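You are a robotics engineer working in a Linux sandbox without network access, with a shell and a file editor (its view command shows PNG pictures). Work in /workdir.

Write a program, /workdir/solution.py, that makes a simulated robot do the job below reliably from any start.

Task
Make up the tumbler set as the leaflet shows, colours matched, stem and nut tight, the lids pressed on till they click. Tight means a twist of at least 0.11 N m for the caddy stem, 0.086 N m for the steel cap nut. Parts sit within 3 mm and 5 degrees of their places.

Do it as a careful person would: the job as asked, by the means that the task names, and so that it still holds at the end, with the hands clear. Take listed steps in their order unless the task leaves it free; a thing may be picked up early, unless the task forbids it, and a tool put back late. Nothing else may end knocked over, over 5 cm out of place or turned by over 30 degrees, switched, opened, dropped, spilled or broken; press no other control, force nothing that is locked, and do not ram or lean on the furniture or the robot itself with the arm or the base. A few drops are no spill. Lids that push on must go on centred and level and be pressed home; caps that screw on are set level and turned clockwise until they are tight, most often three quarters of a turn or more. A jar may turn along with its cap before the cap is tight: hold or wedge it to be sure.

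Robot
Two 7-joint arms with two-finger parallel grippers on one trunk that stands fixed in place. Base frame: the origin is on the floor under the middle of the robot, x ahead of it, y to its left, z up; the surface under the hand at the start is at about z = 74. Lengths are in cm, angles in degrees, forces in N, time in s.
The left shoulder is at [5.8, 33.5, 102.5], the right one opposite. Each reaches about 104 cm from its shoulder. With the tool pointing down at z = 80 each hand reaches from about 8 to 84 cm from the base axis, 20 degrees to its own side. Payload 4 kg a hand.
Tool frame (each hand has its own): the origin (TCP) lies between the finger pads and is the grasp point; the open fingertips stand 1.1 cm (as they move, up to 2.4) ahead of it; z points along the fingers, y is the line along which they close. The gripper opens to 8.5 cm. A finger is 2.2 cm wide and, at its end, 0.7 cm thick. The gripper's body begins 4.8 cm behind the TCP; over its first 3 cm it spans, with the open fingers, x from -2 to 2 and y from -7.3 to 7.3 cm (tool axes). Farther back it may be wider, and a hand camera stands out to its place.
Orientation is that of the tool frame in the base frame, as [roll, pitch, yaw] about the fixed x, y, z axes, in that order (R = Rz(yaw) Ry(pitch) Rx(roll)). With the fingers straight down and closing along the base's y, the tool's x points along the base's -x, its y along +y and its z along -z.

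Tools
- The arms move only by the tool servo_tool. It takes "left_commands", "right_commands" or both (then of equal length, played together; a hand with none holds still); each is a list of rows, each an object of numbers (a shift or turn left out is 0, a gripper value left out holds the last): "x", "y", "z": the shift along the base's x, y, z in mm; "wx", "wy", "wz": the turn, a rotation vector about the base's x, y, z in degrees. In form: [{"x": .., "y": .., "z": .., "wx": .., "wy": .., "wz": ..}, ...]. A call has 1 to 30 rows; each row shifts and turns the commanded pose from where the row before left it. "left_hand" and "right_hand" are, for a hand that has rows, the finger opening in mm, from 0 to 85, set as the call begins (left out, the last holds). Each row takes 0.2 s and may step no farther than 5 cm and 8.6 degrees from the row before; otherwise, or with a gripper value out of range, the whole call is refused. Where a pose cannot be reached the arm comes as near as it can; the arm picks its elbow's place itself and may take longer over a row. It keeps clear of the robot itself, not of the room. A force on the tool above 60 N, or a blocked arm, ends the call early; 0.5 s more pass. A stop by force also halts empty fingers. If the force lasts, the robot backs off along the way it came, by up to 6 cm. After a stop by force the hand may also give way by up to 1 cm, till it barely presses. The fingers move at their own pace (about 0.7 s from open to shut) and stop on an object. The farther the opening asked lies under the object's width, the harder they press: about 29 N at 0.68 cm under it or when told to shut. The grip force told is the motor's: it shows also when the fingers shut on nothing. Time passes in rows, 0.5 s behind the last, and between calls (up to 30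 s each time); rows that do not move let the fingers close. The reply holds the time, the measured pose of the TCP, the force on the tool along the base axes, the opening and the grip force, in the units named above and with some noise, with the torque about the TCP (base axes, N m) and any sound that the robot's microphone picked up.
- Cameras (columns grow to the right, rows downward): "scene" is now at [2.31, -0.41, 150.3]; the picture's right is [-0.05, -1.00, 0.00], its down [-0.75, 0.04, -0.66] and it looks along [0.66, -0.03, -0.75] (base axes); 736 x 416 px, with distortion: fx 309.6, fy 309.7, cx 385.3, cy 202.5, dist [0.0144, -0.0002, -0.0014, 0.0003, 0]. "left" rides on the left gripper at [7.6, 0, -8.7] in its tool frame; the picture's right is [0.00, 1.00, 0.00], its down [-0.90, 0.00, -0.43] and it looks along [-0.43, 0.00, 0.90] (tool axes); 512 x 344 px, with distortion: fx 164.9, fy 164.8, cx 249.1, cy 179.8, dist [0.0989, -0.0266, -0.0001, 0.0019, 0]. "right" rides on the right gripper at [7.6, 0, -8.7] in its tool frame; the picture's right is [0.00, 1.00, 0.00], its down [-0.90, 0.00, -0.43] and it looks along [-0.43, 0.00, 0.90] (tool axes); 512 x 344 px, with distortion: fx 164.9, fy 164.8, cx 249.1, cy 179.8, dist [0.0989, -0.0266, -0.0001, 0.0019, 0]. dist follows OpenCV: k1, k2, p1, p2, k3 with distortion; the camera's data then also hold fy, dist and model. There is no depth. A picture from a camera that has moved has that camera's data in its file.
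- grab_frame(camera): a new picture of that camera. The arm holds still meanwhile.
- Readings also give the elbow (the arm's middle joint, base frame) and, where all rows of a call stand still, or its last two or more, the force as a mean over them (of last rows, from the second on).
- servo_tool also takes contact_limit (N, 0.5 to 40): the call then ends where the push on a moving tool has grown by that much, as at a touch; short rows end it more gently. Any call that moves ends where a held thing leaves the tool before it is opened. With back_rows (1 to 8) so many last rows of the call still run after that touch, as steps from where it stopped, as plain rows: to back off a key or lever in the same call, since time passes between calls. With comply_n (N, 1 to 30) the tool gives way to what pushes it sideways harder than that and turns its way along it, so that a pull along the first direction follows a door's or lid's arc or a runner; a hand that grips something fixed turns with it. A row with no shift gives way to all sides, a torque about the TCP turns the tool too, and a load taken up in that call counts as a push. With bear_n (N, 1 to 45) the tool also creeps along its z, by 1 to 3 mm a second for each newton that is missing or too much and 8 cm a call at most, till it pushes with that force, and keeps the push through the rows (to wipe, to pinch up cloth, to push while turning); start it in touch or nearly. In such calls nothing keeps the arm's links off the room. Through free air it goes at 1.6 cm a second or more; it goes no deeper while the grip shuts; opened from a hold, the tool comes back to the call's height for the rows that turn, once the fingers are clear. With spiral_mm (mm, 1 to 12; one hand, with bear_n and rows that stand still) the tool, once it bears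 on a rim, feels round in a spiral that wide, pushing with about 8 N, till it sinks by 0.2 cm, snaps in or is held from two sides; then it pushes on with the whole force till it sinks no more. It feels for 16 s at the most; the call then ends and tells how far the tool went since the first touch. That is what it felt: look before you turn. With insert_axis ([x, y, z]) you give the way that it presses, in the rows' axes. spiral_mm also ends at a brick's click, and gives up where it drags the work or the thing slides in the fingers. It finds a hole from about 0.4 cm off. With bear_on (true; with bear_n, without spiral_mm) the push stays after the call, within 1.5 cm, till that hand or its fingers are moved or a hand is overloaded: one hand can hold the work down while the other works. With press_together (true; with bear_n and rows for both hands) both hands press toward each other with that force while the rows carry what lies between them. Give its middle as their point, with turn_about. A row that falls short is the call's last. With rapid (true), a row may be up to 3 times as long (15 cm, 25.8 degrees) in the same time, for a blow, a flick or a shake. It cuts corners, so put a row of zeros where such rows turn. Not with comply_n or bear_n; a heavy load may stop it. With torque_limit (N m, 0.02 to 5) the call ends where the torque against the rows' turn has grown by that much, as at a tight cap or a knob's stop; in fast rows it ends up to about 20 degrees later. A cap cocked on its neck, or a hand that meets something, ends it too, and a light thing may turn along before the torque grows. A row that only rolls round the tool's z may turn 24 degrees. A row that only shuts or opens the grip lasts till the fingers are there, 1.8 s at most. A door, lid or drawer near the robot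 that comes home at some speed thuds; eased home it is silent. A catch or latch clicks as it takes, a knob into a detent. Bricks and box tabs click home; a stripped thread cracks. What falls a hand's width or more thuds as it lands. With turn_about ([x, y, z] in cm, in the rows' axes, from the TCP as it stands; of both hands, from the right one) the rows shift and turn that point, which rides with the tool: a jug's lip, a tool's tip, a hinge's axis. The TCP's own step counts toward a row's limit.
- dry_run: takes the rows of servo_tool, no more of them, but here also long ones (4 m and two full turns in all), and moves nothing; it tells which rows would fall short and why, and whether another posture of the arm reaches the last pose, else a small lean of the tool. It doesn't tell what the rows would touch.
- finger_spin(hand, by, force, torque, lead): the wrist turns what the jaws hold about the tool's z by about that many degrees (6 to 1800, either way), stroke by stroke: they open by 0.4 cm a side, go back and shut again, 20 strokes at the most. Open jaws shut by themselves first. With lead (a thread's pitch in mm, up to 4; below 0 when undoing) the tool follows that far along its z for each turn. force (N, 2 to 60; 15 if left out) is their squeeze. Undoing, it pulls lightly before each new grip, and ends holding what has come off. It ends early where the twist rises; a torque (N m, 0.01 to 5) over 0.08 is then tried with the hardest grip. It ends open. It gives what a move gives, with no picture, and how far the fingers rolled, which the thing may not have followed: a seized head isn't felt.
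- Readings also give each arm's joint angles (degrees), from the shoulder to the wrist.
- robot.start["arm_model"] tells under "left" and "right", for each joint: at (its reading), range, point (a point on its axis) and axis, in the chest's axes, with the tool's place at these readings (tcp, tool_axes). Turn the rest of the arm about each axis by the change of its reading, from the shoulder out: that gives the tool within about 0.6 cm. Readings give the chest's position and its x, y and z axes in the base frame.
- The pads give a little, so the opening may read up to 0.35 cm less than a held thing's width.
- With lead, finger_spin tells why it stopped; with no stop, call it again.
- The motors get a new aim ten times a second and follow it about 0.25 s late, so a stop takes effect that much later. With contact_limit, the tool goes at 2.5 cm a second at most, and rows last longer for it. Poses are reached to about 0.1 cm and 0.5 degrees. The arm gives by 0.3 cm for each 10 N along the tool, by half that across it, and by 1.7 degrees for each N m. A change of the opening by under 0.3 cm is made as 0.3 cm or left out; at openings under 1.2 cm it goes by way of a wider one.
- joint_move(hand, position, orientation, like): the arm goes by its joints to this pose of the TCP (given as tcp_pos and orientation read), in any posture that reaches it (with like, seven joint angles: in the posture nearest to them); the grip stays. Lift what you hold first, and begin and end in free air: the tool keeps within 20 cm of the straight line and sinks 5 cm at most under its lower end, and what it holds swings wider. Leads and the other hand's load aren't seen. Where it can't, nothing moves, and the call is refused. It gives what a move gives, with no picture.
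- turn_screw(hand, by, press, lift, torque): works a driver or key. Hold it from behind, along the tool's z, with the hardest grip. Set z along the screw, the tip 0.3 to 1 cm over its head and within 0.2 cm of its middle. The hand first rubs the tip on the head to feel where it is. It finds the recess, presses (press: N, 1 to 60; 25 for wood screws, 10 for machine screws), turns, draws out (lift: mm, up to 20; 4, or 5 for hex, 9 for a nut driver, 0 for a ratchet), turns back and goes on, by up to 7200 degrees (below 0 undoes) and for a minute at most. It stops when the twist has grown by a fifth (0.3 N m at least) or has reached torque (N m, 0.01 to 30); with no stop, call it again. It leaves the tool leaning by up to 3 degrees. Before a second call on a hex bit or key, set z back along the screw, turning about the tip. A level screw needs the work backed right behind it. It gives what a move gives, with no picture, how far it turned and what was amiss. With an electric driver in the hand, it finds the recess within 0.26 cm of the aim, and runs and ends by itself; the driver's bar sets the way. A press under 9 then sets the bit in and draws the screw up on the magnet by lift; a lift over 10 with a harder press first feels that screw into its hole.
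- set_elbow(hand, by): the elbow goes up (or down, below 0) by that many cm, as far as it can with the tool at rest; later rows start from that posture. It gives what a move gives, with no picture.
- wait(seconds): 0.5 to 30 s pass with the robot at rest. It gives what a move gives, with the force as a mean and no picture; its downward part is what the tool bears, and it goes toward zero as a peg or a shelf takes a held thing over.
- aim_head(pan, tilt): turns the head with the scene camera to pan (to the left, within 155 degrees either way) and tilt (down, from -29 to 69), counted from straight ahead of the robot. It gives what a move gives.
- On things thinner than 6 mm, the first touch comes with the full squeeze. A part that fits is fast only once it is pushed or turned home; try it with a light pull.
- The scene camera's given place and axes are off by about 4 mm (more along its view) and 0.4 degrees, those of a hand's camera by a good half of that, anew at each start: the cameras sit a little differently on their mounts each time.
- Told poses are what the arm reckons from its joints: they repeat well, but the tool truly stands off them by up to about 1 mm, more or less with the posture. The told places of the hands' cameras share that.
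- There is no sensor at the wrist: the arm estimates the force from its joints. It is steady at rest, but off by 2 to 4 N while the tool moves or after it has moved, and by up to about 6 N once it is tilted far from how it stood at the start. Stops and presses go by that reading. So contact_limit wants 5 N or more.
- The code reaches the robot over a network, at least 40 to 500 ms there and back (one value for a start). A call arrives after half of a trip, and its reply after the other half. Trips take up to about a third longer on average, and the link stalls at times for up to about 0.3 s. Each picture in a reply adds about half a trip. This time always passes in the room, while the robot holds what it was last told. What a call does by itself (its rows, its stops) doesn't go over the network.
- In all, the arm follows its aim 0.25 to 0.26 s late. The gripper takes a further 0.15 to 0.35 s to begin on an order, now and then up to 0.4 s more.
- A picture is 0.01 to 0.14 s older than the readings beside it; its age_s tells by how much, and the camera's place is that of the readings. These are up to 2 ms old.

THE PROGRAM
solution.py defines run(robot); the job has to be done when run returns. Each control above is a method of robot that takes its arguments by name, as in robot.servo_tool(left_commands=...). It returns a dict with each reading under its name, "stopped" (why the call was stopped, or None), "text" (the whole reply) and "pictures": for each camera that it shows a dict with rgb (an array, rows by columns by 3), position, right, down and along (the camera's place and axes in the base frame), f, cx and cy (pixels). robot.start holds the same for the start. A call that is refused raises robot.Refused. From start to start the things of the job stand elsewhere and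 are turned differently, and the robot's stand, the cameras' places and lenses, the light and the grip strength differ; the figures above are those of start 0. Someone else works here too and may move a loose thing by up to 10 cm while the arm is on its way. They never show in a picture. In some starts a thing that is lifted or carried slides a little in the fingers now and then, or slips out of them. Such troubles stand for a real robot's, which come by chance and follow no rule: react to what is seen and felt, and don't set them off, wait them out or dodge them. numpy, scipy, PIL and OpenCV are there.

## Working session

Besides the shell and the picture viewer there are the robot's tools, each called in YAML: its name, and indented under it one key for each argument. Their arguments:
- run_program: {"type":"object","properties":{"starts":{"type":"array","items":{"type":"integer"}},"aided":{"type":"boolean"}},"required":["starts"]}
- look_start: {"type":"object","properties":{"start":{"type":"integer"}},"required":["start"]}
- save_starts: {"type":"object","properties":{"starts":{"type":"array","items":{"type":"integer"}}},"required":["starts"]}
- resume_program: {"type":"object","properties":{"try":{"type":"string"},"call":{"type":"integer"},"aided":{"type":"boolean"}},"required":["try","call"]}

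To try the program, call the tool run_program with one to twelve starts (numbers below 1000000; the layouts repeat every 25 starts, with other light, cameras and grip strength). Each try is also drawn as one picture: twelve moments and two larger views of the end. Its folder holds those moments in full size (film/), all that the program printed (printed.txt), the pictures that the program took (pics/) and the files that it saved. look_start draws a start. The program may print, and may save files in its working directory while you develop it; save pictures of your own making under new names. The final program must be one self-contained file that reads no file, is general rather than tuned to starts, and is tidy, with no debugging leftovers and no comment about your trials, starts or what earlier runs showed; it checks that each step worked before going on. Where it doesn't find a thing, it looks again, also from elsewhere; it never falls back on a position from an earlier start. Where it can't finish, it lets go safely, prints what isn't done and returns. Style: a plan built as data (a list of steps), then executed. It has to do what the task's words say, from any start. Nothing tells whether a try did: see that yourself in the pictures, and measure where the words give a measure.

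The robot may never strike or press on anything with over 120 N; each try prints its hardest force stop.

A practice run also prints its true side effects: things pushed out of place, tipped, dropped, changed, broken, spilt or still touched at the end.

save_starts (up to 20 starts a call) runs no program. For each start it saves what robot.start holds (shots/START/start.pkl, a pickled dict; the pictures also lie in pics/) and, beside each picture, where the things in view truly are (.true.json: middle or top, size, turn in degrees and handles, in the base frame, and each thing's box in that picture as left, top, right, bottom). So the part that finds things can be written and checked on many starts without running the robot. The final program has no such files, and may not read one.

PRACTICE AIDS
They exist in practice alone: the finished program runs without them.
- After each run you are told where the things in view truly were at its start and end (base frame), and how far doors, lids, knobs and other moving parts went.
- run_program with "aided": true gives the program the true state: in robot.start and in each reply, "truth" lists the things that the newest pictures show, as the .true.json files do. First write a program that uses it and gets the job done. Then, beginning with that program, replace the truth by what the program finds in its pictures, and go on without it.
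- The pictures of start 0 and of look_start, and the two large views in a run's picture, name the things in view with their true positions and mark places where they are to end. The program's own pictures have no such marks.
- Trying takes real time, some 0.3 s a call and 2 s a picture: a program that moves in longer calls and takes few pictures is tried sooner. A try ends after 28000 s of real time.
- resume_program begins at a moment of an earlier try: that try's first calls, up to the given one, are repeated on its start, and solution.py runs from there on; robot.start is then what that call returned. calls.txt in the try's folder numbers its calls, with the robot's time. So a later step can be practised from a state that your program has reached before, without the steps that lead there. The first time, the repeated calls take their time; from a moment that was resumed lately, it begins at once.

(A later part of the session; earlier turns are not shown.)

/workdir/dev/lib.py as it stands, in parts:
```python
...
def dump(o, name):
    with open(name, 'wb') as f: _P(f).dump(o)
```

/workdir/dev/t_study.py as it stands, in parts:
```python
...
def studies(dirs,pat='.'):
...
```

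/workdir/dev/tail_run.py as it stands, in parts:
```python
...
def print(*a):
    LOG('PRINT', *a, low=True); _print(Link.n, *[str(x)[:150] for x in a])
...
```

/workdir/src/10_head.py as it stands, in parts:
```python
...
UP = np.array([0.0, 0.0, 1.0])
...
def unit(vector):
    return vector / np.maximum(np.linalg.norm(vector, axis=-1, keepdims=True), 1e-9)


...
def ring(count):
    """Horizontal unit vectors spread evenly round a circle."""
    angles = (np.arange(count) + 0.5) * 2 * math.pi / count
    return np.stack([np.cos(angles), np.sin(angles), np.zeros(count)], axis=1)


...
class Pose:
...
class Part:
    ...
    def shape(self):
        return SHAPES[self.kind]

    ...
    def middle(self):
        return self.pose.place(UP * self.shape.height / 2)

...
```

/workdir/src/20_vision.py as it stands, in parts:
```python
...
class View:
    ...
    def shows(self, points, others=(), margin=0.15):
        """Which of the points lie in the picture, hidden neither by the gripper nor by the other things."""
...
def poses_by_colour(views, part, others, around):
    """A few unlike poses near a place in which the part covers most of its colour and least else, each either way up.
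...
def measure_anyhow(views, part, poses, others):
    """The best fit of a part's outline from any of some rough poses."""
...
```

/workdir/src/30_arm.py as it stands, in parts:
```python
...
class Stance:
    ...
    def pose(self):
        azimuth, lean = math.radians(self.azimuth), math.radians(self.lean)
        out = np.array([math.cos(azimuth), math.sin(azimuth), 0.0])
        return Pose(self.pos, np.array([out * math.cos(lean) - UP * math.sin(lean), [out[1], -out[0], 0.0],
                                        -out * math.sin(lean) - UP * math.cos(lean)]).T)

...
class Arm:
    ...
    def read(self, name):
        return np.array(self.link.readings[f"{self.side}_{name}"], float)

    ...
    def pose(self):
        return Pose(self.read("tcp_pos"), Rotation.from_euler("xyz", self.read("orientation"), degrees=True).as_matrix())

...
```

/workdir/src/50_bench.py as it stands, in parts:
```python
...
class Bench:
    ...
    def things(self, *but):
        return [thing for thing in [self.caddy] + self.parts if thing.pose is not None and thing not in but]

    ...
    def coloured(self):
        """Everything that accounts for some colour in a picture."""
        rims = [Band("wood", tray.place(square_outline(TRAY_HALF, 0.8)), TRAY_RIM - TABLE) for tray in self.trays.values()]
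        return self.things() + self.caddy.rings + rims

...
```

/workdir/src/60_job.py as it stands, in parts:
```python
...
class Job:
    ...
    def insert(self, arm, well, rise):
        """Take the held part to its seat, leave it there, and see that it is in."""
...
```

```bash
cd /workdir && sed -n 400,743p src/60_job.py; cat src/70_plan.py
```

```text
    def sight_before_taking(self, arm, part):
        """Measure a part from just above it; returns whether it is still at its place. If it is in doubt, it is lost."""
        bench, view, before = self.bench, arm.look(), part.pose
        bench.note_moves(view, part)
        if part.studied:
            freedom = Freedom((0.2, 0.2, 0.05, 1, 1, 1), pivot=UP * part.shape.height / 2)
            fit = measure([view], part, before, freedom, bench.things(part))
            part.pose, seen = fit.pose if fit.good else before, fit.support > 0.3 or fit.points < 20
        elif part.kind == "straw":
            fit = measure([view], part, before, Freedom((1, 1, 0.001, 2, 2, 0.001)), bench.things(part), 0.5)
            part.pose, seen = fit.pose, fit.good
        else:
            support = bench.sighted(view, part) or bench.sighted(view, part, 11.0, 0.75)
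            seen = support > (0 if part.kind == "nut" or flat(part.pose.pos - before.pos) > 1.0 else 0.5)
        LOG("sight", part.name, part.pose.pos - before.pos, round(part.pose.tilt, 1), round(locals().get("support") or locals().get("fit", Fit(0, 0, 0)).support, 2), low=flat(part.pose.pos - before.pos) > 0.6 or not seen)
        if not seen:
            part.lose()
        return seen and flat(part.pose.pos - before.pos) < 1.0

    def pick(self, part, arm, hold, stances):
        """Take a part from one of the stances and lift it, unless it turns out to have been moved."""
        fitting = FITTINGS[part.kind]
        arm.jaws(OPEN)
        azimuth = self.go(arm, stances, LIFT).azimuth
        if not self.sight_before_taking(arm, part):
            return
        stance = Stance.holding(hold, part.pose, azimuth, -hold.pos @ hold.axis)
        arm.jaws(fitting.diameter + SLACK)
        arm.glide(stance.raised(0.5), 0.6, contact_limit=10)
        if arm.pose.pos[2] > stance.pos[2] + 0.9:
            part.lose()
            raise Trouble(f"the fingers met something on their way to the {part.name}")
        arm.settle(stance)
        arm.jaws(0)
        LOG("grip", part.name, arm.side, stance.values, round(lean_of(hold)), hold.pos, arm.width, arm.read("grasp_force"), low=part.studied)
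        if not fitting.diameter - fitting.give - 0.45 < arm.width < fitting.diameter + 0.3:
            part.lose()
            raise Trouble(f"the jaws missed the {part.name}")
        part.squash = min(1.0, (arm.width + 0.1) / fitting.diameter) if fitting.give else 1.0
        arm.load, arm.hold, arm.held_width = part, arm.pose.inverse() @ stance.pose @ hold, arm.width
        arm.hold.pos[1] = 0.0
        spread = (0.2, 0.03, 0.2, 0.3, 2.0) if part.studied else (0.3, 0.03, 0.001, 0.001, 0.001)
        self.measure_load(arm, arm.look(), spread)
        arm.play(stance.line_to(stance.raised(1.0), 0.3) + stance.raised(1.0).line_to(stance.raised(LIFT), 0.6))

    def take(self, part, goal, rise):
        """Pick a part up, if possible so that it can go straight to the goal; if it is hemmed in, pick up a neighbour."""
        choice = self.choose_grasp(part, part.pose, goal, rise) or self.choose_detour(part, goal, rise)
        if choice:
            return self.pick(part, *choice)
        for other in sorted(self.bench.loose(part), key=lambda other: flat(other.middle - part.middle)):
            if other.kind in FITTINGS and other.kind not in SLENDER and flat(other.middle - part.middle) < ELBOW_ROOM - 2:
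                choice = self.choose_detour(other, goal, rise)
                if choice:
                    return self.pick(other, *choice)
        raise Trouble(f"neither hand can take the {part.name}")

    def can_deliver(self, arm, goal, rise):
        """Whether a hand holds its part in a way that is fit for putting it in, and can get to the goal with it."""
        part, leans = arm.load, FITTINGS[arm.load.kind].leans
        fit = part.kind in SLENDER or min(leans) - 14 < lean_of(arm.hold) < max(leans) + 8
        return fit and self.way(arm, [stance for _, stance in self.leavings(arm, part, arm.hold, goal, rise)], rise)

    def fetch(self, part, goal, rise):
        """Get a part into a hand that can take it to the goal and return that arm; None if it turns out to be there."""
        for _ in range(16):
            arm = next((arm for arm in self.arms if arm.load), None)
            if arm and arm.load is not part:
                self.put_down(arm, lambda spot: part.pose is None or flat(spot - part.middle) > ELBOW_ROOM)
            elif arm and self.can_deliver(arm, goal, rise):
                return arm
            elif arm:
                self.put_down(arm, lambda spot: self.choose_grasp(part, Pose(spot), goal, rise))
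            elif part.pose is None:
                self.find(part, goal)
                if part.pose is None:
                    raise Trouble(f"the {part.name} is not to be found")
            elif self.bench.lost():
                other = self.bench.lost()[0]
                self.find(other)
                other.last_seen = None
            elif np.linalg.norm(part.pose.pos - goal - UP * FITTINGS[part.kind].proud) < 0.4 and part.pose.tilt < 4:
                return None
            else:
                self.take(part, goal, rise)
        raise Trouble(f"the {part.name} does not get into a hand")

    def measure_load(self, arm, view, spread=(0.1, 0.03, 0.1, 0.3, 1.0), slid=False):
        """Measure how the held part sits between the pads: along them, across them, in height and in tilt.

        If it may have `slid`, it is also looked for farther from where it sat.
        """
        part, tool = arm.load, view.hand[0]
        across = tool.rot[:, 1]
        axes = np.array([np.cross(across, part.pose.axis), across, part.pose.axis]).T
        freedom = Freedom(spread + (0.001,), axes, UP * part.pose.local(tool.pos)[2])
        others = self.bench.things(part, self.bench.caddy)
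        fit = measure([view], part, part.pose, freedom, others)
        LOG("load", part.name, round(fit.support, 2), fit.points, (fit.pose.pos - part.pose.pos) @ axes, round(fit.pose.tilt, 2), low=np.linalg.norm(fit.pose.pos - part.pose.pos) > 0.25 or not fit.good)
        if slid:
            slides = grid(steps(0.9, 0.15), [0], np.arange(-1.5, 0.7, 0.15), [0], steps(16, 1), [0])
            start = best_match([view], part, part.pose, slides, freedom, others)[0]
            far = measure([view], part, start, replace(freedom, spread=(0.3, 0.03, 0.3, 0.3, 3, 0.001)), others)
            LOG("  far", round(far.support, 2), far.points, (far.pose.pos - part.pose.pos) @ axes, round(far.pose.tilt, 2), low=far.support > fit.support + 0.15)
            fit = far if fit.support < min(far.support - 0.15, 0.6) else fit
        if fit.good:
            part.pose, arm.hold = fit.pose, tool.inverse() @ fit.pose

    def let_go(self, arm, foot):
        """Open the jaws and leave the part standing on a place."""
        part, arm.load = arm.load, None
        part.pose, part.squash, part.studied = Pose(foot), 1.0, False
        arm.jaws(FITTINGS[part.kind].diameter + SLACK)

    def put_down(self, arm, suits=lambda spot: True):
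        """Set the held part down on a free spot that suits."""
        part, rise = arm.load, LIFT if arm.load.kind in SLENDER else HOVER
        for spot, stances in self.landings(arm, part, arm.hold):
            if suits(spot) and self.way(arm, stances, rise):
                break
        else:
            raise Trouble(f"there is no place to set the {part.name} down")
        tilt, azimuth = landing_tilt(part, arm.hold), self.go(arm, stances, rise).azimuth
        self.measure_load(arm, arm.look(), slid=True)
        stance = Stance.holding(arm.hold, part.shape.resting(spot, azimuth, tilt), azimuth)
        LOG("put down", part.name, spot, round(tilt), stance.values, low=True)
        arm.settle(stance.raised(rise - 0.6), 0.2)
        arm.glide(stance.raised(-0.6), 0.1, contact_limit=5)
        self.let_go(arm, spot)
        if abs(tilt) > 45:
            part.lose()
        arm.rise(LIFT)

    # -- fitting

    def fitted(self, kind, well):
        """The part of a kind that is fitted at a well, or in the middle if that is None."""
        caddy = self.bench.caddy
        middle = caddy.pose.pos if well is None else caddy.pose.place(WELLS[well])
        return next((part for part in caddy.parts if part.kind == kind and flat(part.pose.pos - middle) < 2), None)

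    def seat(self, kind, well):
        """Where the foot of a part is to end."""
        fitting, caddy = FITTINGS[kind], self.bench.caddy
        if fitting.base:
            base = self.fitted(fitting.base, well)
            middle = base.pose.place(UP * (fitting.seat + fitting.depth - FITTINGS[base.kind].seat))
        else:
            middle = caddy.pose.pos if well is None else caddy.pose.place(WELLS[well])
        return np.r_[middle[:2], CADDY_TOP + fitting.seat]

    def part_for(self, kind, well):
        """The loose part that belongs at a well; of the straws, one that is in hand or astray, else the leftmost."""
        bench = self.bench
        if kind != "straw":
            return bench.part(kind, None if well is None else bench.caddy.colours[well])
        straws = [straw for straw in bench.of_kind(kind) if straw not in bench.caddy.parts]
        return max(straws, key=lambda straw: (any(arm.load is straw for arm in self.arms),
                                              straw.studied or straw in bench.lost(),
                                              straw.pose.pos[1] if straw.pose else -math.inf))

    def measure_fitted(self, view, part, spread):
        """Measure a fitted part near its pose; returns whether it shows there."""
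        freedom = Freedom((spread, spread, spread, 0.5, 0.5, 0.001))
        fit = measure([view], part, part.pose, freedom, self.bench.things(part), search=spread)
        LOG("fitted", part.name, fit.pose.pos - part.pose.pos, round(fit.pose.tilt, 1), round(fit.support, 2), fit.points, low=fit.support < 0.55 or np.linalg.norm(fit.pose.pos - part.pose.pos) > 0.25)
        if fit.good:
            part.pose = fit.pose
        return fit.good

    def line_up(self, arm, well, azimuth, miss):
        """Measure the held part and its seat, and hold it just over that seat, off by `miss`."""
        part, fitting, view = arm.load, FITTINGS[arm.load.kind], arm.look()
        self.measure_load(arm, view, slid=True)
        if not self.bench.caddy_sighted(view):
            raise Trouble("the caddy is not where it was")
        if fitting.base:
            self.measure_fitted(view, self.fitted(fitting.base, well), 0.08)
        seated = Stance.holding(arm.hold, Pose(self.seat(part.kind, well) + turn(UP * azimuth)[:, :2] @ miss), azimuth)
        arm.settle(seated.raised(fitting.depth + 0.4))
        return seated

    def lower(self, arm, seated):
        """Lower the held part onto its seat; returns whether it went in, and if not, lifts it again."""
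        fitting = FITTINGS[arm.load.kind]
        entered = seated.raised(max(fitting.depth - 1.0, fitting.proud - 0.4))
        if not arm.glide(entered, 0.15, contact_limit=6)["stopped"] and fitting.depth > 1.5:
            arm.glide(seated.raised(-0.3), 0.4, contact_limit=6)
        short = arm.pose.pos[2] - seated.pos[2] - fitting.proud
        LOG("lower", arm.load.name, round(short, 2), low=not -0.2 < short < 0.2)
        if short < min((fitting.depth - fitting.proud) / 2, 0.8):
            return True
        arm.rise(fitting.depth - fitting.proud - short + HOVER)
        return False

    def insert(self, arm, well, rise):
        """Take the held part to its seat, leave it there, and see that it is in."""
        part = arm.load
        leaving = self.leavings(arm, part, arm.hold, self.seat(part.kind, well), rise, roll=arm.read("joint angles")[6])
        azimuth = self.go(arm, [stance for _, stance in leaving], rise).azimuth
        if not any(self.lower(arm, self.line_up(arm, well, azimuth, miss)) for miss in MISSES):
            raise Trouble(f"the {part.name} does not go in")
        self.let_go(arm, self.seat(part.kind, well) + UP * FITTINGS[part.kind].proud)
        arm.rise(3.0)
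        if not self.measure_fitted(arm.look(), part, 0.15):
            part.lose()
            raise Trouble(f"the {part.name} is not in its seat")

    def fit(self, kind, well=None):
        """Bring a part to its seat."""
        part, rise = self.part_for(kind, well), FITTINGS[kind].depth + HOVER
        arm = self.fetch(part, self.seat(kind, well), rise)
        if arm:
            self.insert(arm, well, rise)
        self.bench.caddy.parts.append(part)

    def press_lid(self, well):
        """Press on the middle of a lid with the fingertips until it clicks."""
        lid = self.fitted("lid", well)
        arm = self.nearest_arm(lid.pose.pos)
        top = lid.pose.place(UP * lid.shape.height)
        stances = [Stance.aimed(top, tip_reach(PRESSING_WIDTH), azimuth, lean)
                   for lean in (0, 8, 16) for azimuth in range(0, 360, 10)]
        stances = [stance.shifted(-1.1 * np.sign(stance.lean) * stance.pose.rot[:, 0]) for stance in stances]
        room = self.bench.room(lid, self.fitted("tumbler", well))
        found = reaches(room, arm, stances, PRESSING_WIDTH, 2.0, top, arm.read("joint angles")[6])
        arm.jaws(PRESSING_WIDTH)
        stance = self.go(arm, [entry[1] for entry in sorted(found, key=lambda entry: 0.04 * entry[1].lean - entry[0])], 2.0)
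        self.check_caddy(arm)
        stance = stance.shifted(lid.pose.place(UP * lid.shape.height) - top)
        arm.settle(stance.raised(0.6), 0.15)
        arm.glide(stance.raised(-0.5), 0.15, contact_limit=5)
        short = arm.pose.pos[2] - stance.pos[2]
        for force in LID_PRESSES if abs(short) < 0.4 else ():
            if lid.clicked:
                break
            lid.clicked = "snap" in arm.stay(4, bear_n=force, insert_axis=[0, 0, -1])["text"]
            LOG("press", lid.name, round(short, 2), force, arm.read("force"), lid.clicked, low=lid.clicked)
        arm.rise(3.0)
        if not lid.clicked:
            raise Trouble(f"the {lid.name} does not click")

    # -- screwing

    def regrip(self, arm, part):
        """Wind the open hand back, and take the part on the caddy's middle again, upright and pressing on it."""
        def stance(rise):
            foot = self.bench.caddy.pose.pos + UP * (fitting.seat + rise)
            return Stance.holding(fitting.hold(0), Pose(foot), arm.stance.azimuth)

        fitting = FITTINGS[part.kind]
        arm.glide(stance(1.1 + fitting.proud))
        arm.spin(150 + arm.chain.outward * arm.read("joint angles")[6])
        self.check_caddy(arm)
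        arm.settle(stance(0.1))
        arm.spin(-8)
        arm.jaws(0)
        if abs(arm.width - fitting.diameter) > 0.3:
            raise Trouble(f"the {part.name} is not on its thread")
        arm.stay(3, bear_n=SCREW_PRESS)

    def stroke(self, arm, part):
        """Turn the held part clockwise, in short steps once the thread's free run is over, until something else gives.

        Returns how far the hand turned and what gave: "caddy" if that turned along, "grip" if the jaws slipped
        (at which the hand sinks faster than the thread), else None.
        """
        caddy, fitting, (pitch, free_run) = self.bench.caddy, FITTINGS[part.kind], THREADS[part.kind]
        yaw, turned, heights = caddy.pose.yaw, 0.0, [arm.pose.pos[2]]
        while turned < STROKE - SHORT_STEP:
            step = np.clip(free_run - self.turned[part.kind], SHORT_STEP, min(LONG_STEP, STROKE - turned))
            azimuth = arm.stance.azimuth
            arm.spin(-step, bear_n=SCREW_PRESS, torque_limit=0.5)
            step_made = max((azimuth - arm.stance.azimuth + 10) % 360 - 10, 5)
            turned, self.turned[part.kind] = turned + step_made, self.turned[part.kind] + step_made
            heights = (heights[-5:] if step == SHORT_STEP else heights[-1:]) + [arm.pose.pos[2] + pitch * turned / 360]
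            proud = max(fitting.proud - pitch * self.turned[part.kind] / 360, 0)
            part.pose = Pose(caddy.pose.pos + UP * (fitting.seat + proud))
            self.check_caddy(arm)
            LOG("   turned", round(self.turned[part.kind]), round(heights[0] - heights[-1], 2), round(wrap(yaw - caddy.pose.yaw), 1), arm.read("wrist_torque")[2], arm.width, arm.read("grasp_force"))
            if wrap(yaw - caddy.pose.yaw) > 4:
                return turned, "caddy"
            if heights[0] - heights[-1] > (0.1 if step == SHORT_STEP else 0.2):
                return turned, "grip"
        return turned, None

    def screw_down(self, kind):
        """Turn a part on its thread until it is tight.

        The wrist's torque reading is too rough to tell. But it takes about twice the asked twist to make the
        pressed-down caddy turn along, or to make the hardest grip slip; a slip counts once it comes again at once.
        """
        part, fitting, slipped = self.fitted(kind, None), FITTINGS[kind], False
        if part.pose.pos[0] > WORKING_X + 4:
            self.draw_caddy_near(self.nearest_arm(part.pose.pos))
        stances = [Stance.holding(fitting.hold(0), Pose(part.pose.pos), azimuth) for azimuth in range(0, 360, 30)]
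        arm = max(self.arms, key=lambda arm: min(arm.chain.ease(stances[0].raised(3)), 2)
                  - flat(arm.pose.pos - part.pose.pos) / 100)
        arm.jaws(fitting.diameter + SLACK)
        if flat(arm.pose.pos - part.pose.pos) > 2:
            self.go(arm, sorted(stances, key=lambda stance: abs(arm.chain.roll(stance))), LIFT)
        for _ in range(16):
            self.regrip(arm, part)
            turned, gave = self.stroke(arm, part)
            arm.jaws(fitting.diameter + SLACK)
            arm.rise(1.0)
            LOG("stroke", kind, round(self.turned[kind]), gave, low=gave)
            if gave == "caddy" or gave and slipped and turned < 7 * SHORT_STEP:
                break
            slipped = gave == "grip"
        else:
            raise Trouble(f"the {kind} does not get tight")
        arm.rise(3.0)
        part.pose = Pose(self.seat(kind, None))
        if not self.measure_fitted(arm.look(), part, 0.15) or part.pose.pos[2] > CADDY_TOP + fitting.seat + 0.3:
            raise Trouble(f"the {kind} is not down on its seat")

    # -- getting clear

    def back_off(self):
        """Let go of anything that is not a load, and lift the hands clear; high if it is not known where a thing is."""
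        for arm in self.arms:
            arm.aim = arm.pose
            if not arm.load and arm.read("grasp_force") > 5 and arm.width > 0.5:
                arm.jaws(min(arm.width + SLACK, OPEN))
            if self.bench.room(arm.load).gap(arm.hand, arm.stance) < 1.5 and arm.chain.ease(arm.stance.raised(3)) > 0:
                arm.rise(3.0)
            rise = CLEAR_HEIGHT - arm.pose.pos[2]
            if (self.bench.lost() or self.bench.caddy.missed) and rise > 1:
                self.go(arm, [Stance.of(arm.aim).raised(share * rise) for share in (1, 0.7, 0.4, 0)])

    def recover(self):
        """Get ready to try a step again."""
        self.back_off()
        if self.bench.caddy.missed:
            self.find_caddy_again()

    def withdraw(self):
        """Set down whatever a hand still holds, and take both hands aside."""
        for arm in self.arms:
            if arm.load:
                self.put_down(arm)
        for arm in self.arms:
            self.park(arm)


# ----------------------------------------------------------------------------------------------
# The plan
# ----------------------------------------------------------------------------------------------

@dataclass(frozen=True)
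class Step:
    aim: str
    action: object
    arguments: tuple = ()


WELL_NAMES = ("far left", "far right", "near right", "near left")
TRIES = 6


def make_plan():
    plan = [Step("find the kit and draw the caddy near", Job.get_bearings),
            Step("set the stem on its stud", Job.fit, ("stem",)),
            Step("screw the stem tight", Job.screw_down, ("stem",)),
            Step("slide the grip on", Job.fit, ("grip",)),
            Step("set the cap nut on", Job.fit, ("nut",)),
            Step("screw the cap nut tight", Job.screw_down, ("nut",))]
    for kind in ("boot", "tumbler", "lid", "straw"):
        for well, name in enumerate(WELL_NAMES):
            plan.append(Step(f"put the {name} {kind} in", Job.fit, (kind, well)))
            if kind == "lid":
                plan.append(Step(f"press the {name} lid till it clicks", Job.press_lid, (well,)))
    return plan + [Step("take the hands away", Job.withdraw)]


def carry_out(job, step):
    """Try a step until it works; returns whether it did."""
    for attempt in range(TRIES):
        try:
            if attempt:
                job.recover()
            step.action(job, *step.arguments)
            return True
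        except Trouble as trouble:
            print(f"{step.aim}: {trouble}")
    return False


def run(robot):
    job, plan = Job(robot), make_plan()
    for index, step in enumerate(plan):
        if not carry_out(job, step):
            job.bench.caddy.missed = False
            carry_out(job, plan[-1])
            print("Not done:", "; ".join(left.aim for left in plan[index:]))
            return
    print("The tumbler set is made up.")
```

```bash
cd /workdir && ls dev && cat dev/ed.py dev/build.sh dev/tail_run.py dev/e_drop.py dev/t_study.py dev/t_fallen.py && ls runs | tail -20
```

```text
base0.py
br2.sh
brief.sh
build.sh
cam.py
e1.py
e10.py
e11.py
e12.py
e13.py
e14.py
e15.py
e16.py
e17.py
e18.py
e19.py
e2.py
e20.py
e21.py
e22.py
e3.py
e4.py
e5.py
e6.py
e7.py
e8.py
e9.py
e_drop.py
ed.py
ex.py
fake.py
kin.py
lg.sh
lib.py
m.png
m2.png
m_right2.npy
meas.py
mont.py
plan_all.sh
show.py
sol_034.py
src_034
src_035
src_v1
t_any.py
t_cal.py
t_cal2.py
t_chart.py
t_fallen.py
t_load.py
t_load2.py
t_load3.py
t_load4.py
t_plan.py
t_route.py
t_scene.py
t_shape.py
t_sight.py
t_study.py
tail_exp.py
tail_run.py
truths.py
truths.txt
def sub(f, a, b):
    s=open(f).read(); assert s.count(a)==1, (f, a, s.count(a)); open(f,'w').write(s.replace(a,b))
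def between(f, a, b, new):
    s=open(f).read(); i=s.index(a); j=s.index(b,i) if b else len(s); open(f,'w').write(s[:i]+new+s[j:])
H,V,A,R,B,J,P=['/workdir/src/'+n+'.py' for n in ('10_head','20_vision','30_arm','40_room','50_bench','60_job','70_plan')]
#!/bin/bash
# usage: build.sh [tail files...]   (no tails: final build, LOG lines stripped)
cd /workdir
if [ $# -eq 0 ]; then cat src/[0-9]*.py | grep -v '^ *LOG(' > solution.py; else cat src/[0-9]*.py "$@" > solution.py; fi
python -m py_compile solution.py

# ---------------- dev helpers -----------------
import pickle, time, io, os
np.set_printoptions(precision=2, suppress=True, linewidth=200)
_LOG = open('log.txt', 'a'); _print = print; ROBOT = [object()]; Link.n = 0; CLOCK = [0]
def LOG(*a, low=False):
    _print('!' if low else ' ', Link.n, round(CLOCK[0]), *a, file=_LOG, flush=True)
def print(*a):
    LOG('PRINT', *a, low=True); _print(Link.n, *[str(x)[:150] for x in a])
_call = Link.call
def _logged(self, control, **k):
    r = _call(self, control, **k); Link.n += 1; CLOCK[0] = r.get('clock', CLOCK[0])
    if control != 'grab_frame':
        h = k.get('hand') or ('left' if 'left_commands' in k else 'right')
        extra = [l for l in r['text'].split('\n') if not l.startswith(('clock', 'left_', 'right_', 'chest', 'head', 'truth')) and 'joints allow' not in l]
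        opts = {a: b for a, b in k.items() if not a.endswith('commands') and a not in ('hand', 'like', 'position', 'orientation')}
        txt = '|'.join(extra).replace('; the commanded pose now lies on the row\'s line, as far along as the tool got', '').replace('the force on the tool changed by as much as was asked', 'touch')[:170]
        LOG('    .', control[:5], h[0], opts or '', r[h + '_tcp_pos'], 'F', r[h + '_force'], 'w', r[h + '_width'], r[h + '_grasp_force'], txt, low=bool(txt) and not txt.endswith(('touch', 'snap')))
    return r
Link.call = _logged
KINDS = ('Job', 'Bench', 'Arm', 'Link', 'Chain', 'Pose', 'Part', 'Caddy', 'Stance', 'View', 'Band')
class _P(pickle.Pickler):
    def persistent_id(self, o):
        if o is ROBOT[0]: return 'robot'
        if isinstance(o, type) and globals().get(o.__name__) is o and o.__name__ in KINDS: return o.__name__
class _U(pickle.Unpickler):
    def persistent_load(self, n): return ROBOT[0] if n == 'robot' else globals()[n]
def dump(o, name):
    with open(name, 'wb') as f: _P(f).dump(o)
def undump(name):
    with open(name, 'rb') as f: return _U(f).load()
def checkpoint(job, tag):
    job.link.readings.pop('pictures', None); job.n = Link.n; dump(job, f'ck_{tag}.pkl'); LOG('CHECKPOINT', tag)
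def restore(robot, path):
    ROBOT[0] = robot; job = undump('/workdir/runs/' + path); Link.n = job.n; JOB[0] = job; return job
JOB = [None]; _look = Arm.look
def _saved_look(arm):
    v = _look(arm)
    dump(dict(pic=arm.link.readings['pictures'][arm.side], mount=arm.mount, balance=arm.balance, hand=v.hand, bench=JOB[0].bench, load=arm.load, hold=arm.hold, truth=arm.link.readings.get('truth')), f'v{Link.n:03d}.pkl')
    return v
Arm.look = _saved_look
_carry_out = carry_out
def carry_out(job, step):
    JOB[0] = job; ROBOT[0] = job.link.robot; k = make_plan().index(step)
    checkpoint(job, f'{k:02d}'); LOG('STEP', k, step.aim, 'cpu', round(time.process_time()))
    return _carry_out(job, step)
def go_on(robot, path, last=99):
    job = restore(robot, path)
    for step in make_plan()[int(path[-6:-4]):last + 1]:
        if not carry_out(job, step): print('gave up'); break
    return job

def drop(job, kind, well, how, rnd):
    """dev only: take a part and let it fall."""
    b = job.bench; part = job.part_for(kind, well); fitting = FITTINGS[kind]; seat = job.seat(kind, well); rise = fitting.depth + HOVER
    arm = job.fetch(part, seat, rise); room = b.room(part)
    for k in range(200):
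        tilt, height = 0.0, rnd.uniform(2, 7)
        if how == 'seat':
            place = seat + np.r_[rnd.normal(0, 0.45, 2), 0]; height = fitting.depth + rnd.uniform(0.4, 1.5)
        elif how == 'caddy':
            place = b.caddy.pose.place(np.r_[rnd.uniform(-9.5, 9.5, 2), 0]); height = rnd.uniform(3.2, 6)
            if flat(place - b.caddy.pose.pos) < 5: continue
        else:
            place = np.array([rnd.uniform(54, 70), b.caddy.pose.pos[1] + rnd.uniform(-32, 32), 0]); place[2] = room.floor(place[None])[0]
            rim = min(flat(t.place(square_outline(TRAY_HALF, 0.8)) - place).min() for t in b.trays.values())
            if place[2] > 76 or flat(room.points[room.points[:, 2] > 75.4] - place).min() < 5.5: continue
            if how == 'rim' and not 0.6 < rim < 1.8: continue
            if how == 'side':
                tilt, height = -rnd.uniform(65, 90), rnd.uniform(1.5, 4)
                if place[2] < 74.3 or rim < 4: continue
        stances = [Stance.holding(arm.hold, part.shape.resting(place, az, tilt), az).raised(height) for az in rnd.permutation(np.arange(0, 360, 15))]
        stances = [s for s in stances if arm.chain.ease(s) > 1 and room.gap(arm.hand, s) > 0.35 and min(room.hand_gap(s, fitting.diameter + SLACK)) > 0.5]
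        if stances and job.way(arm, stances, 0):
            job.go(arm, stances); break
    else:
        return LOG('no drop', low=True)
    part.pose = arm.pose @ arm.hold; arm.load = None
    LOG('DROP', part.name, how, part.middle, round(part.pose.tilt), round(height, 1), low=True)
    part.lose(); arm.jaws(fitting.diameter + SLACK); arm.stay(8); job.recover()

_study = Job.study
def _logged_study(job, part, place):
    r = _study(job, part, place)
    for t in (job.link.readings.get('truth') or {}).get('things', []) if isinstance(job.link.readings.get('truth'), dict) else job.link.readings.get('truth') or []:
        if part.kind in t['name'] and (part.colour in t['name'] or part.colour not in COLOURS): LOG('   truth', {k: v for k, v in t.items() if k not in ('box', 'handles')}, low=True)
    return r
Job.study = _logged_study

def run(robot):
    job, plan = Job(robot), make_plan(); rnd = np.random.default_rng(int(100 * robot.start['left_tcp_pos'][0])); failed = set()
    hows = dict(boot=list(rnd.permutation(['side', 'rim', 'caddy', 'seat'])), tumbler=list(rnd.permutation(['side', 'side', 'caddy', 'seat'])),
                lid=list(rnd.permutation(['side', 'rim', 'none', 'seat'])), straw=list(rnd.permutation(['flat', 'none', 'none', 'none'])))
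    for step in plan[:2]:
        if not carry_out(job, step): return
    for step in plan[6:]:
        well = step.arguments[-1] if step.arguments else None
        if well in failed: continue
        if step.action is Job.fit and hows[step.arguments[0]][well] != 'none':
            try: drop(job, *step.arguments, hows[step.arguments[0]][well], rnd)
            except Trouble as e: LOG('drop trouble', e, low=True); job.back_off()
        if not carry_out(job, step):
            print('FAILED', step.aim); failed.add(well)
            if len(failed) > 1 or any(a.load for a in job.arms): return
# usage: t_study.py pattern dirs...   re-runs the logged studies offline
import sys,re,os; sys.path.insert(0,'/workdir/dev')
from lib import *
import lib; lib.KINDS+=('Band',)
def studies(dirs,pat='.'):
    for d in dirs:
        for l in open(d+'/log.txt'):
            m=re.match(r'! (\d+) \d+ study (.*?) \[(.*?)\]',l)
            if m and re.search(pat,f'{d[-2:]}:{m[1]} {m[2]}'):
                n=int(m[1]); fs=sorted(f for f in glob.glob(d+'/v*.pkl') if int(os.path.basename(f)[1:-4])<=n)[-3:]
                vs=[saved(f) for f in fs]; vs=[x for x in vs if x[0].hand[0].pos[2]<99]; b=vs[-1][1]['bench']
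                p=[q for q in b.parts if q.name==m[2] and q.pose is None][0]; tr=None
                for t in vs[-1][1]['truth'] or []:
                    if t['name'].endswith(p.kind) and (p.colour in t['name'] or p.colour not in COLOURS): tr=t
                yield f'{d[-10:]}:{n} {p.name}',[v for v,_ in vs],b,p,np.array(m[3].split(),float),tr
if __name__=='__main__':
    ims=[]; VERBOSE[0]='-v' in sys.argv
    for name,views,b,p,place,tr in studies([a for a in sys.argv[2:] if a!='-v'],sys.argv[1]):
        fit=measure_anyhow(views,p,poses_by_colour(views,p,b.coloured(),place)+[Pose(place)],b.things()); p.pose=fit.pose
        print(name,'err',tr and p.middle-tr['centre'],'axis',fit.pose.axis,round(fit.pose.tilt),tr and tr.get('tilt'),round(fit.support,2),fit.points,flush=True)
        for v in views:
            c=v.project(p.middle); r=18+v.focal[0]*p.shape.height*.6/np.linalg.norm(v.eye-p.middle)
            ims.append(draw(v,[(p,fit.pose,b.things(p))],3,(c[0]-r,c[1]-r,c[0]+r,c[1]+r)))
    sheet(ims[:30],'/tmp/a.png',6,cell=210)
# usage: t_fallen.py layout kind tilt count
import sys; args=sys.argv[1:]; sys.argv=sys.argv[:1]
exec(open('/workdir/dev/t_plan.py').read())
n,kind,tilt,count=int(args[0]),args[1],float(args[2]),int(args[3]); rnd=np.random.default_rng(n)
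class K(J):
    def let_go(s,arm,foot):
        s.laid=arm.pose@arm.hold; s.log+=f' t{s.laid.tilt:.0f}'; J.let_go(s,arm,foot)
    def find(s,part,seat=None): part.pose=s.laid; part.studied=True
    def pick(s,part,arm,hold,stances):
        s.log+=f' pick {arm.side[0]} L{stances[0].lean:.0f}/{stances[0].azimuth%360:.0f} lam{lean_of(hold):.0f} h{-hold.pos@hold.axis:.1f}'; J.pick(s,part,arm,hold,stances)
f=Fake(n); f.scene=pic(f'/workdir/runs/005_start{n}/x_scene.pkl'); job=K(f); job.f=f; job.log=''; job.survey(); b=job.bench
b.part('nut').pose=spot(handview(f'/workdir/runs/005_start{n}/x_r0.pkl'),b.part('nut'),list(b.trays.values()),b.things())[0]
job.draw_caddy_near(job.arms[1]); job.withdraw()
for k in range(count):
    j=copy.deepcopy(job); b=j.bench; j.log=''; t0=time.time()
    steps_=[s for s in make_plan() if s.action is Job.fit]; idx=rnd.choice([i for i,s in enumerate(steps_) if s.arguments[0]==kind])
    for s in steps_[:idx]:
        a=(s.arguments+(None,))[:2]; p=j.part_for(*a); p.pose=Pose(j.seat(*a)); b.caddy.parts.append(p)
    a=(steps_[idx].arguments+(None,))[:2]; p=j.part_for(*a); room=b.room(p)
    while True:
        place=np.array([rnd.uniform(49,74),b.caddy.pose.pos[1]+rnd.uniform(-35,35),0]); place[2]=room.floor(place[None])[0]
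        p.pose=p.shape.resting(place,rnd.uniform(0,360),tilt); p.studied=True
        if replace(p,pose=p.pose.shifted(UP*.3)) and room.part_gap(replace(p,pose=p.pose.shifted(UP*.3)))>0.2 and place[2]<76: break
    pose=p.pose
    try: j.fit(*a)
    except Trouble as e: j.log+=f' [{e}]'
    print(p.name,place.round(),pose.axis.round(1),j.log,f'cpu {time.time()-t0:.0f}',flush=True)
027_start4
028_start4
029_start4
030_start4
031_start4
032_start4
033_start1
033_start2
034_start1
034_start2
035_start0
035_start3
035_start5
035_start6
035_start7
035_start8
036_start1
036_start12
036_start7
036_start9
```

```bash
cd /workdir; cat dev/br2.sh dev/brief.sh dev/lg.sh
```

```text
#!/bin/bash
# usage: br2.sh RUN_startK [width] [lines]
grep '^!' /workdir/runs/$1/log.txt | grep -vE 'caddy [0-9]+ .* 0\.6[0-9]* [0-9]+$|press .* True|stroke .* grip|fitted (nut|.* lid) .* 0\.[5-9][0-9]* [0-9]+$' | cut -d' ' -f2,4- | sed -E "s/\{'name'.*'centre': (\[[^]]*\]).*'tilt': ([0-9]+).*/\1 \2/; s/\{'name'.*'centre': (\[[^]]*\]).*/\1/; s/  +/ /g; s/\[ /[/g; s/; the commanded pose is now the measured one//; s/approached as far as the arm can//; s/PRINT put the//" | uniq | cut -c1-${2:-130} | head -${3:-70}
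#!/bin/bash
# usage: brief.sh RUN  -> noteworthy lines of each start
for d in /workdir/runs/$1_start*; do echo "== ${d##*/}"; grep '^!' $d/log.txt | grep -vE 'press .* True|stroke .* grip|fitted (nut|.* lid) .* 0\.[5-9][0-9]* [0-9]+$|caddy [0-9]+ .* 0\.6[0-9]* [0-9]+$|is made up' | cut -c3-${2:-170} | head -${3:-25}; done
#!/bin/bash
# usage: lg.sh RUN_startK first last [width]
awk -v a=$2 -v b=$3 '{n=($1=="!")?$2:$1} n>=a && n<=b' /workdir/runs/$1/log.txt | sed 's/     \. / /; s/  */ /g' | cut -c1-${4:-150}
```

```bash
cd /workdir && export OMP_NUM_THREADS=1 && cat dev/lib.py | head -60; cat > dev/t_ends.py <<'EOF'
import sys; sys.path.insert(0,'/workdir/dev')
from t_study import *
import pickle
out=[]
for name,views,b,p,place,tr in studies(sorted(glob.glob('runs/036_start*')),'.'):
    fit=measure_anyhow(views,p,poses_by_colour(views,p,b.coloured(),place)+[Pose(place)],b.things()); p.pose=fit.pose
    s=''
    for end,sg in ((p.shape.height,1),(0,-1)):
        s+=' | '+('mouth' if sg>0 else 'foot')
        for v in views:
            c=p.pose.place(UP*end); cs=sg*unit(v.eye-c)@p.pose.axis
            if cs>0.15:
                pts=p.pose.place(UP*end+np.concatenate([ring(12)*r for r in (.5,1,1.4)])); sh=v.shows(pts,b.things(p))
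                if sh.sum()>5: s+=f' {cs:.1f}:{np.median(v.read(v.hsv[...,2],pts[sh])):.2f}'
    side=np.median([np.median(v.read(v.hsv[...,2],p.middle[None]+unit(v.eye-p.middle)*2+.5*ring(6))) for v in views])
    print(name[-22:],round(fit.pose.tilt),tr and tr.get('tilt'),tr and round(np.linalg.norm(p.middle-tr['centre']),1),round(fit.support,2),fit.points,f'side {side:.2f}',s,flush=True)
    out.append((name,fit.pose.pos,fit.pose.rot))
pickle.dump(out,open('/tmp/fits036.pkl','wb'))
EOF
timeout 560 python dev/t_ends.py
```

```text
import glob, json, pickle, sys, time
import numpy as np
from PIL import Image, ImageDraw
exec(''.join(open(f).read() for f in sorted(glob.glob('/workdir/src/[0-8]*.py'))),globals())
def LOG(*a,low=False):
    if VERBOSE[0]: print(*a)
VERBOSE=[0]
np.set_printoptions(precision=2,suppress=True,linewidth=170)
def pic(f):
    if f.endswith('.pkl'): return pickle.load(open(f,'rb'))
    p=json.load(open(f[:-4]+'.json')); p['rgb']=np.array(Image.open(f).convert('RGB')); return p
NOM=Pose(np.array([7.58,0,-8.7]),np.array([[0,1,0],[-0.9028,0,-0.43],[-0.43,0,0.9028]]).T)
def handview(f,mount=None,width=8.5):
    p=pic(f); v=View(p,mount); v.hand=(v.told@NOM.inverse(),width); return v
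def truth(s):
    th={}
    for c in ['scene','left','right']:
        for t in json.load(open(f'/workdir/shots/{s%25}/pics/000_{c}.true.json'))['things']:
            th[(t['name'],tuple(t['centre']))]=t
    out={}
    for (n,c),t in th.items():
        w=n.split(); k={'tumbler caddy':'caddy','steel straw':'straw','round caddy grip':'grip'}.get(n) or w[0]+' '+w[-1]
        out.setdefault(k,[]).append(np.array([c[0],c[1],t['foot_top_z'][0],t['yaw']]))
    return out
def draw(view,items,scale=3,box=None):
    im=Image.fromarray(view.image.astype(np.uint8)); im=im.resize((im.width*scale,im.height*scale),Image.BICUBIC); d=ImageDraw.Draw(im); allp=[]
    for thing,pose,others in items:
        _,px,_=view.edges(thing,pose,others); allp.append(px)
        for u,v in (px+.5)*scale: d.rectangle([u-.5,v-.5,u+.5,v+.5],fill=(255,0,0))
    if box=='auto':
        a=np.concatenate(allp)
        if not len(a): return im
        box=np.r_[a.min(0)-12,a.max(0)+12]
    return im.crop(tuple(int(b*scale) for b in box)) if box is not None else im
def sheet(ims,out,cols,cell=None):
    if cell: 
        ims=[m.resize((max(1,int(m.width*min(cell/m.width,cell/m.height))),max(1,int(m.height*min(cell/m.width,cell/m.height)))),Image.LANCZOS) for m in ims]
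    w=max(m.width for m in ims);h=max(m.height for m in ims); W=Image.new('RGB',(w*cols,h*((len(ims)+cols-1)//cols)))
    for i,m in enumerate(ims): W.paste(m,((i%cols)*w,(i//cols)*h))
    W.save(out)
KINDS = ('Room','Hand','Job', 'Bench', 'Arm', 'Link', 'Chain', 'Pose', 'Part', 'Caddy', 'Stance', 'View')
class _U(pickle.Unpickler):
    def persistent_load(self, n): return None if n == 'robot' else globals()[n]
def undump(name): return _U(open(name,'rb')).load()
def saved(f):
    d=undump(f); v=View(d['pic'],d['mount'],d['hand'],d['balance']); return v,d

class _P(pickle.Pickler):
    def persistent_id(self, o):
        if isinstance(o, type) and globals().get(o.__name__) is o and o.__name__ in KINDS: return o.__name__
def dump(o, name):
    with open(name, 'wb') as f: _P(f).dump(o)
start1:106 purple boot 12 12 0.1 0.86 406 side 0.33  | mouth 0.8:0.28 1.0:0.16 0.6:0.56 | foot
_start1:163 green boot 46 45 0.1 0.81 499 side 0.63  | mouth 0.8:0.30 0.5:0.39 | foot
_start1:197 green boot 0 0 0.0 0.94 528 side 0.70  | mouth 0.8:0.42 0.7:0.36 0.7:0.41 | foot
start1:256 orange boot 9 9 0.1 0.92 497 side 1.09  | mouth 0.7:1.08 1.0:0.82 0.6:0.92 | foot
6_start1:329 teal boot 0 0 0.0 0.91 532 side 0.83  | mouth 0.7:0.47 0.8:0.42 0.9:0.66 | foot
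tart12:106 purple boot 2 0 0.1 0.8 346 side 0.69  | mouth 0.9:0.34 1.0:0.60 0.7:0.55 | foot
start12:148 green boot 0 0 0.1 0.89 508 side 0.65  | mouth 0.7:0.50 1.0:0.60 0.7:0.29 | foot
tart12:209 orange boot 8 9 0.0 0.91 508 side 1.14  | mouth 0.7:1.14 1.0:0.92 0.6:0.97 | foot
_start12:271 teal boot 0 0 0.1 0.77 530 side 0.54  | mouth 0.8:0.36 0.9:0.39 1.0:0.26 | foot
t12:328 purple tumbler 89 90 0.1 0.78 316 side 1.23  | mouth 0.3:0.30 | foot 0.4:0.37
rt12:389 green tumbler 1 0 0.1 0.74 371 side 0.64  | mouth 0.3:0.24 0.8:0.30 0.6:0.11 | foot
t12:448 orange tumbler 90 90 0.3 0.82 310 side 1.54  | mouth 0.4:0.41 | foot
tart7:72 green tumbler 1 0 0.1 0.81 392 side 0.66  | mouth 0.7:0.10 0.6:0.04 0.5:0.08 | foot
start7:120 purple boot 9 9 0.2 0.93 363 side 0.71  | mouth 0.9:0.55 0.6:0.38 0.8:0.51 | foot
_start7:172 green boot 89 90 0.2 0.78 330 side 0.72  | mouth 0.6:0.41 | foot 0.3:0.48
start7:257 orange boot 1 0 0.1 0.93 530 side 1.24  | mouth 0.7:0.80 0.7:0.80 0.9:0.97 | foot
6_start7:318 teal boot 21 21 0.1 0.9 506 side 0.74  | mouth 0.6:0.44 1.0:0.53 0.4:0.48 | foot
rt7:378 purple tumbler 85 91 2.0 0.59 337 side 1.41  | mouth 0.2:0.97 0.2:0.87 | foot
rt7:434 purple tumbler 136 180 43.8 0.29 278 side 1.25  | mouth | foot 0.9:1.18 0.8:1.02 0.8:1.09
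rt7:451 purple tumbler 1 180 0.2 0.73 392 side 0.70  | mouth 0.6:0.86 0.6:1.33 0.5:1.16 | foot
rt7:489 purple tumbler 112 107 0.1 0.83 193 side 1.24  | mouth | foot 0.3:0.85
rt7:524 purple tumbler 154 106 24.8 0.49 286 side 1.32  | mouth | foot 0.8:0.73 0.8:1.12 1.0:1.13
art7:555 green tumbler 92 90 0.1 0.84 287 side 1.27  | mouth | foot 0.4:0.68
start9:109 purple boot 165 165 0.2 0.75 237 side 1.38  | mouth | foot 0.8:1.12 0.8:1.38 0.5:1.48
start9:148 purple boot 88 90 0.1 0.64 403 side 0.77  | mouth 0.5:0.59 | foot 0.6:0.13
start9:206 purple boot 173 180 0.2 0.82 219 side 0.98  | mouth | foot 0.6:1.00 1.0:0.94 0.5:1.46
start9:241 purple boot 0 0 0.2 0.89 528 side 0.67  | mouth 0.7:0.42 1.0:0.55 0.7:0.45 | foot
_start9:300 green boot 0 0 0.1 0.94 529 side 0.85  | mouth 0.7:0.57 0.7:0.65 0.7:0.37 | foot
start9:354 orange boot 11 11 0.2 0.82 518 side 1.20  | mouth 0.7:0.79 0.6:0.88 0.8:0.91 | foot
6_start9:403 teal boot 24 25 0.2 0.78 461 side 0.61  | mouth 0.6:0.44 0.9:0.38 0.9:0.54 | foot
rt9:459 purple tumbler 87 87 0.1 0.83 352 side 1.25  | mouth 0.2:0.47 | foot 0.4:0.40
art9:543 green tumbler 33 32 0.1 0.82 246 side 0.72  | mouth 0.8:0.36 0.3:0.15 0.2:0.32 | foot
rt9:619 orange tumbler 90 90 0.3 0.92 263 side 1.88  | mouth | foot 0.4:0.51
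```

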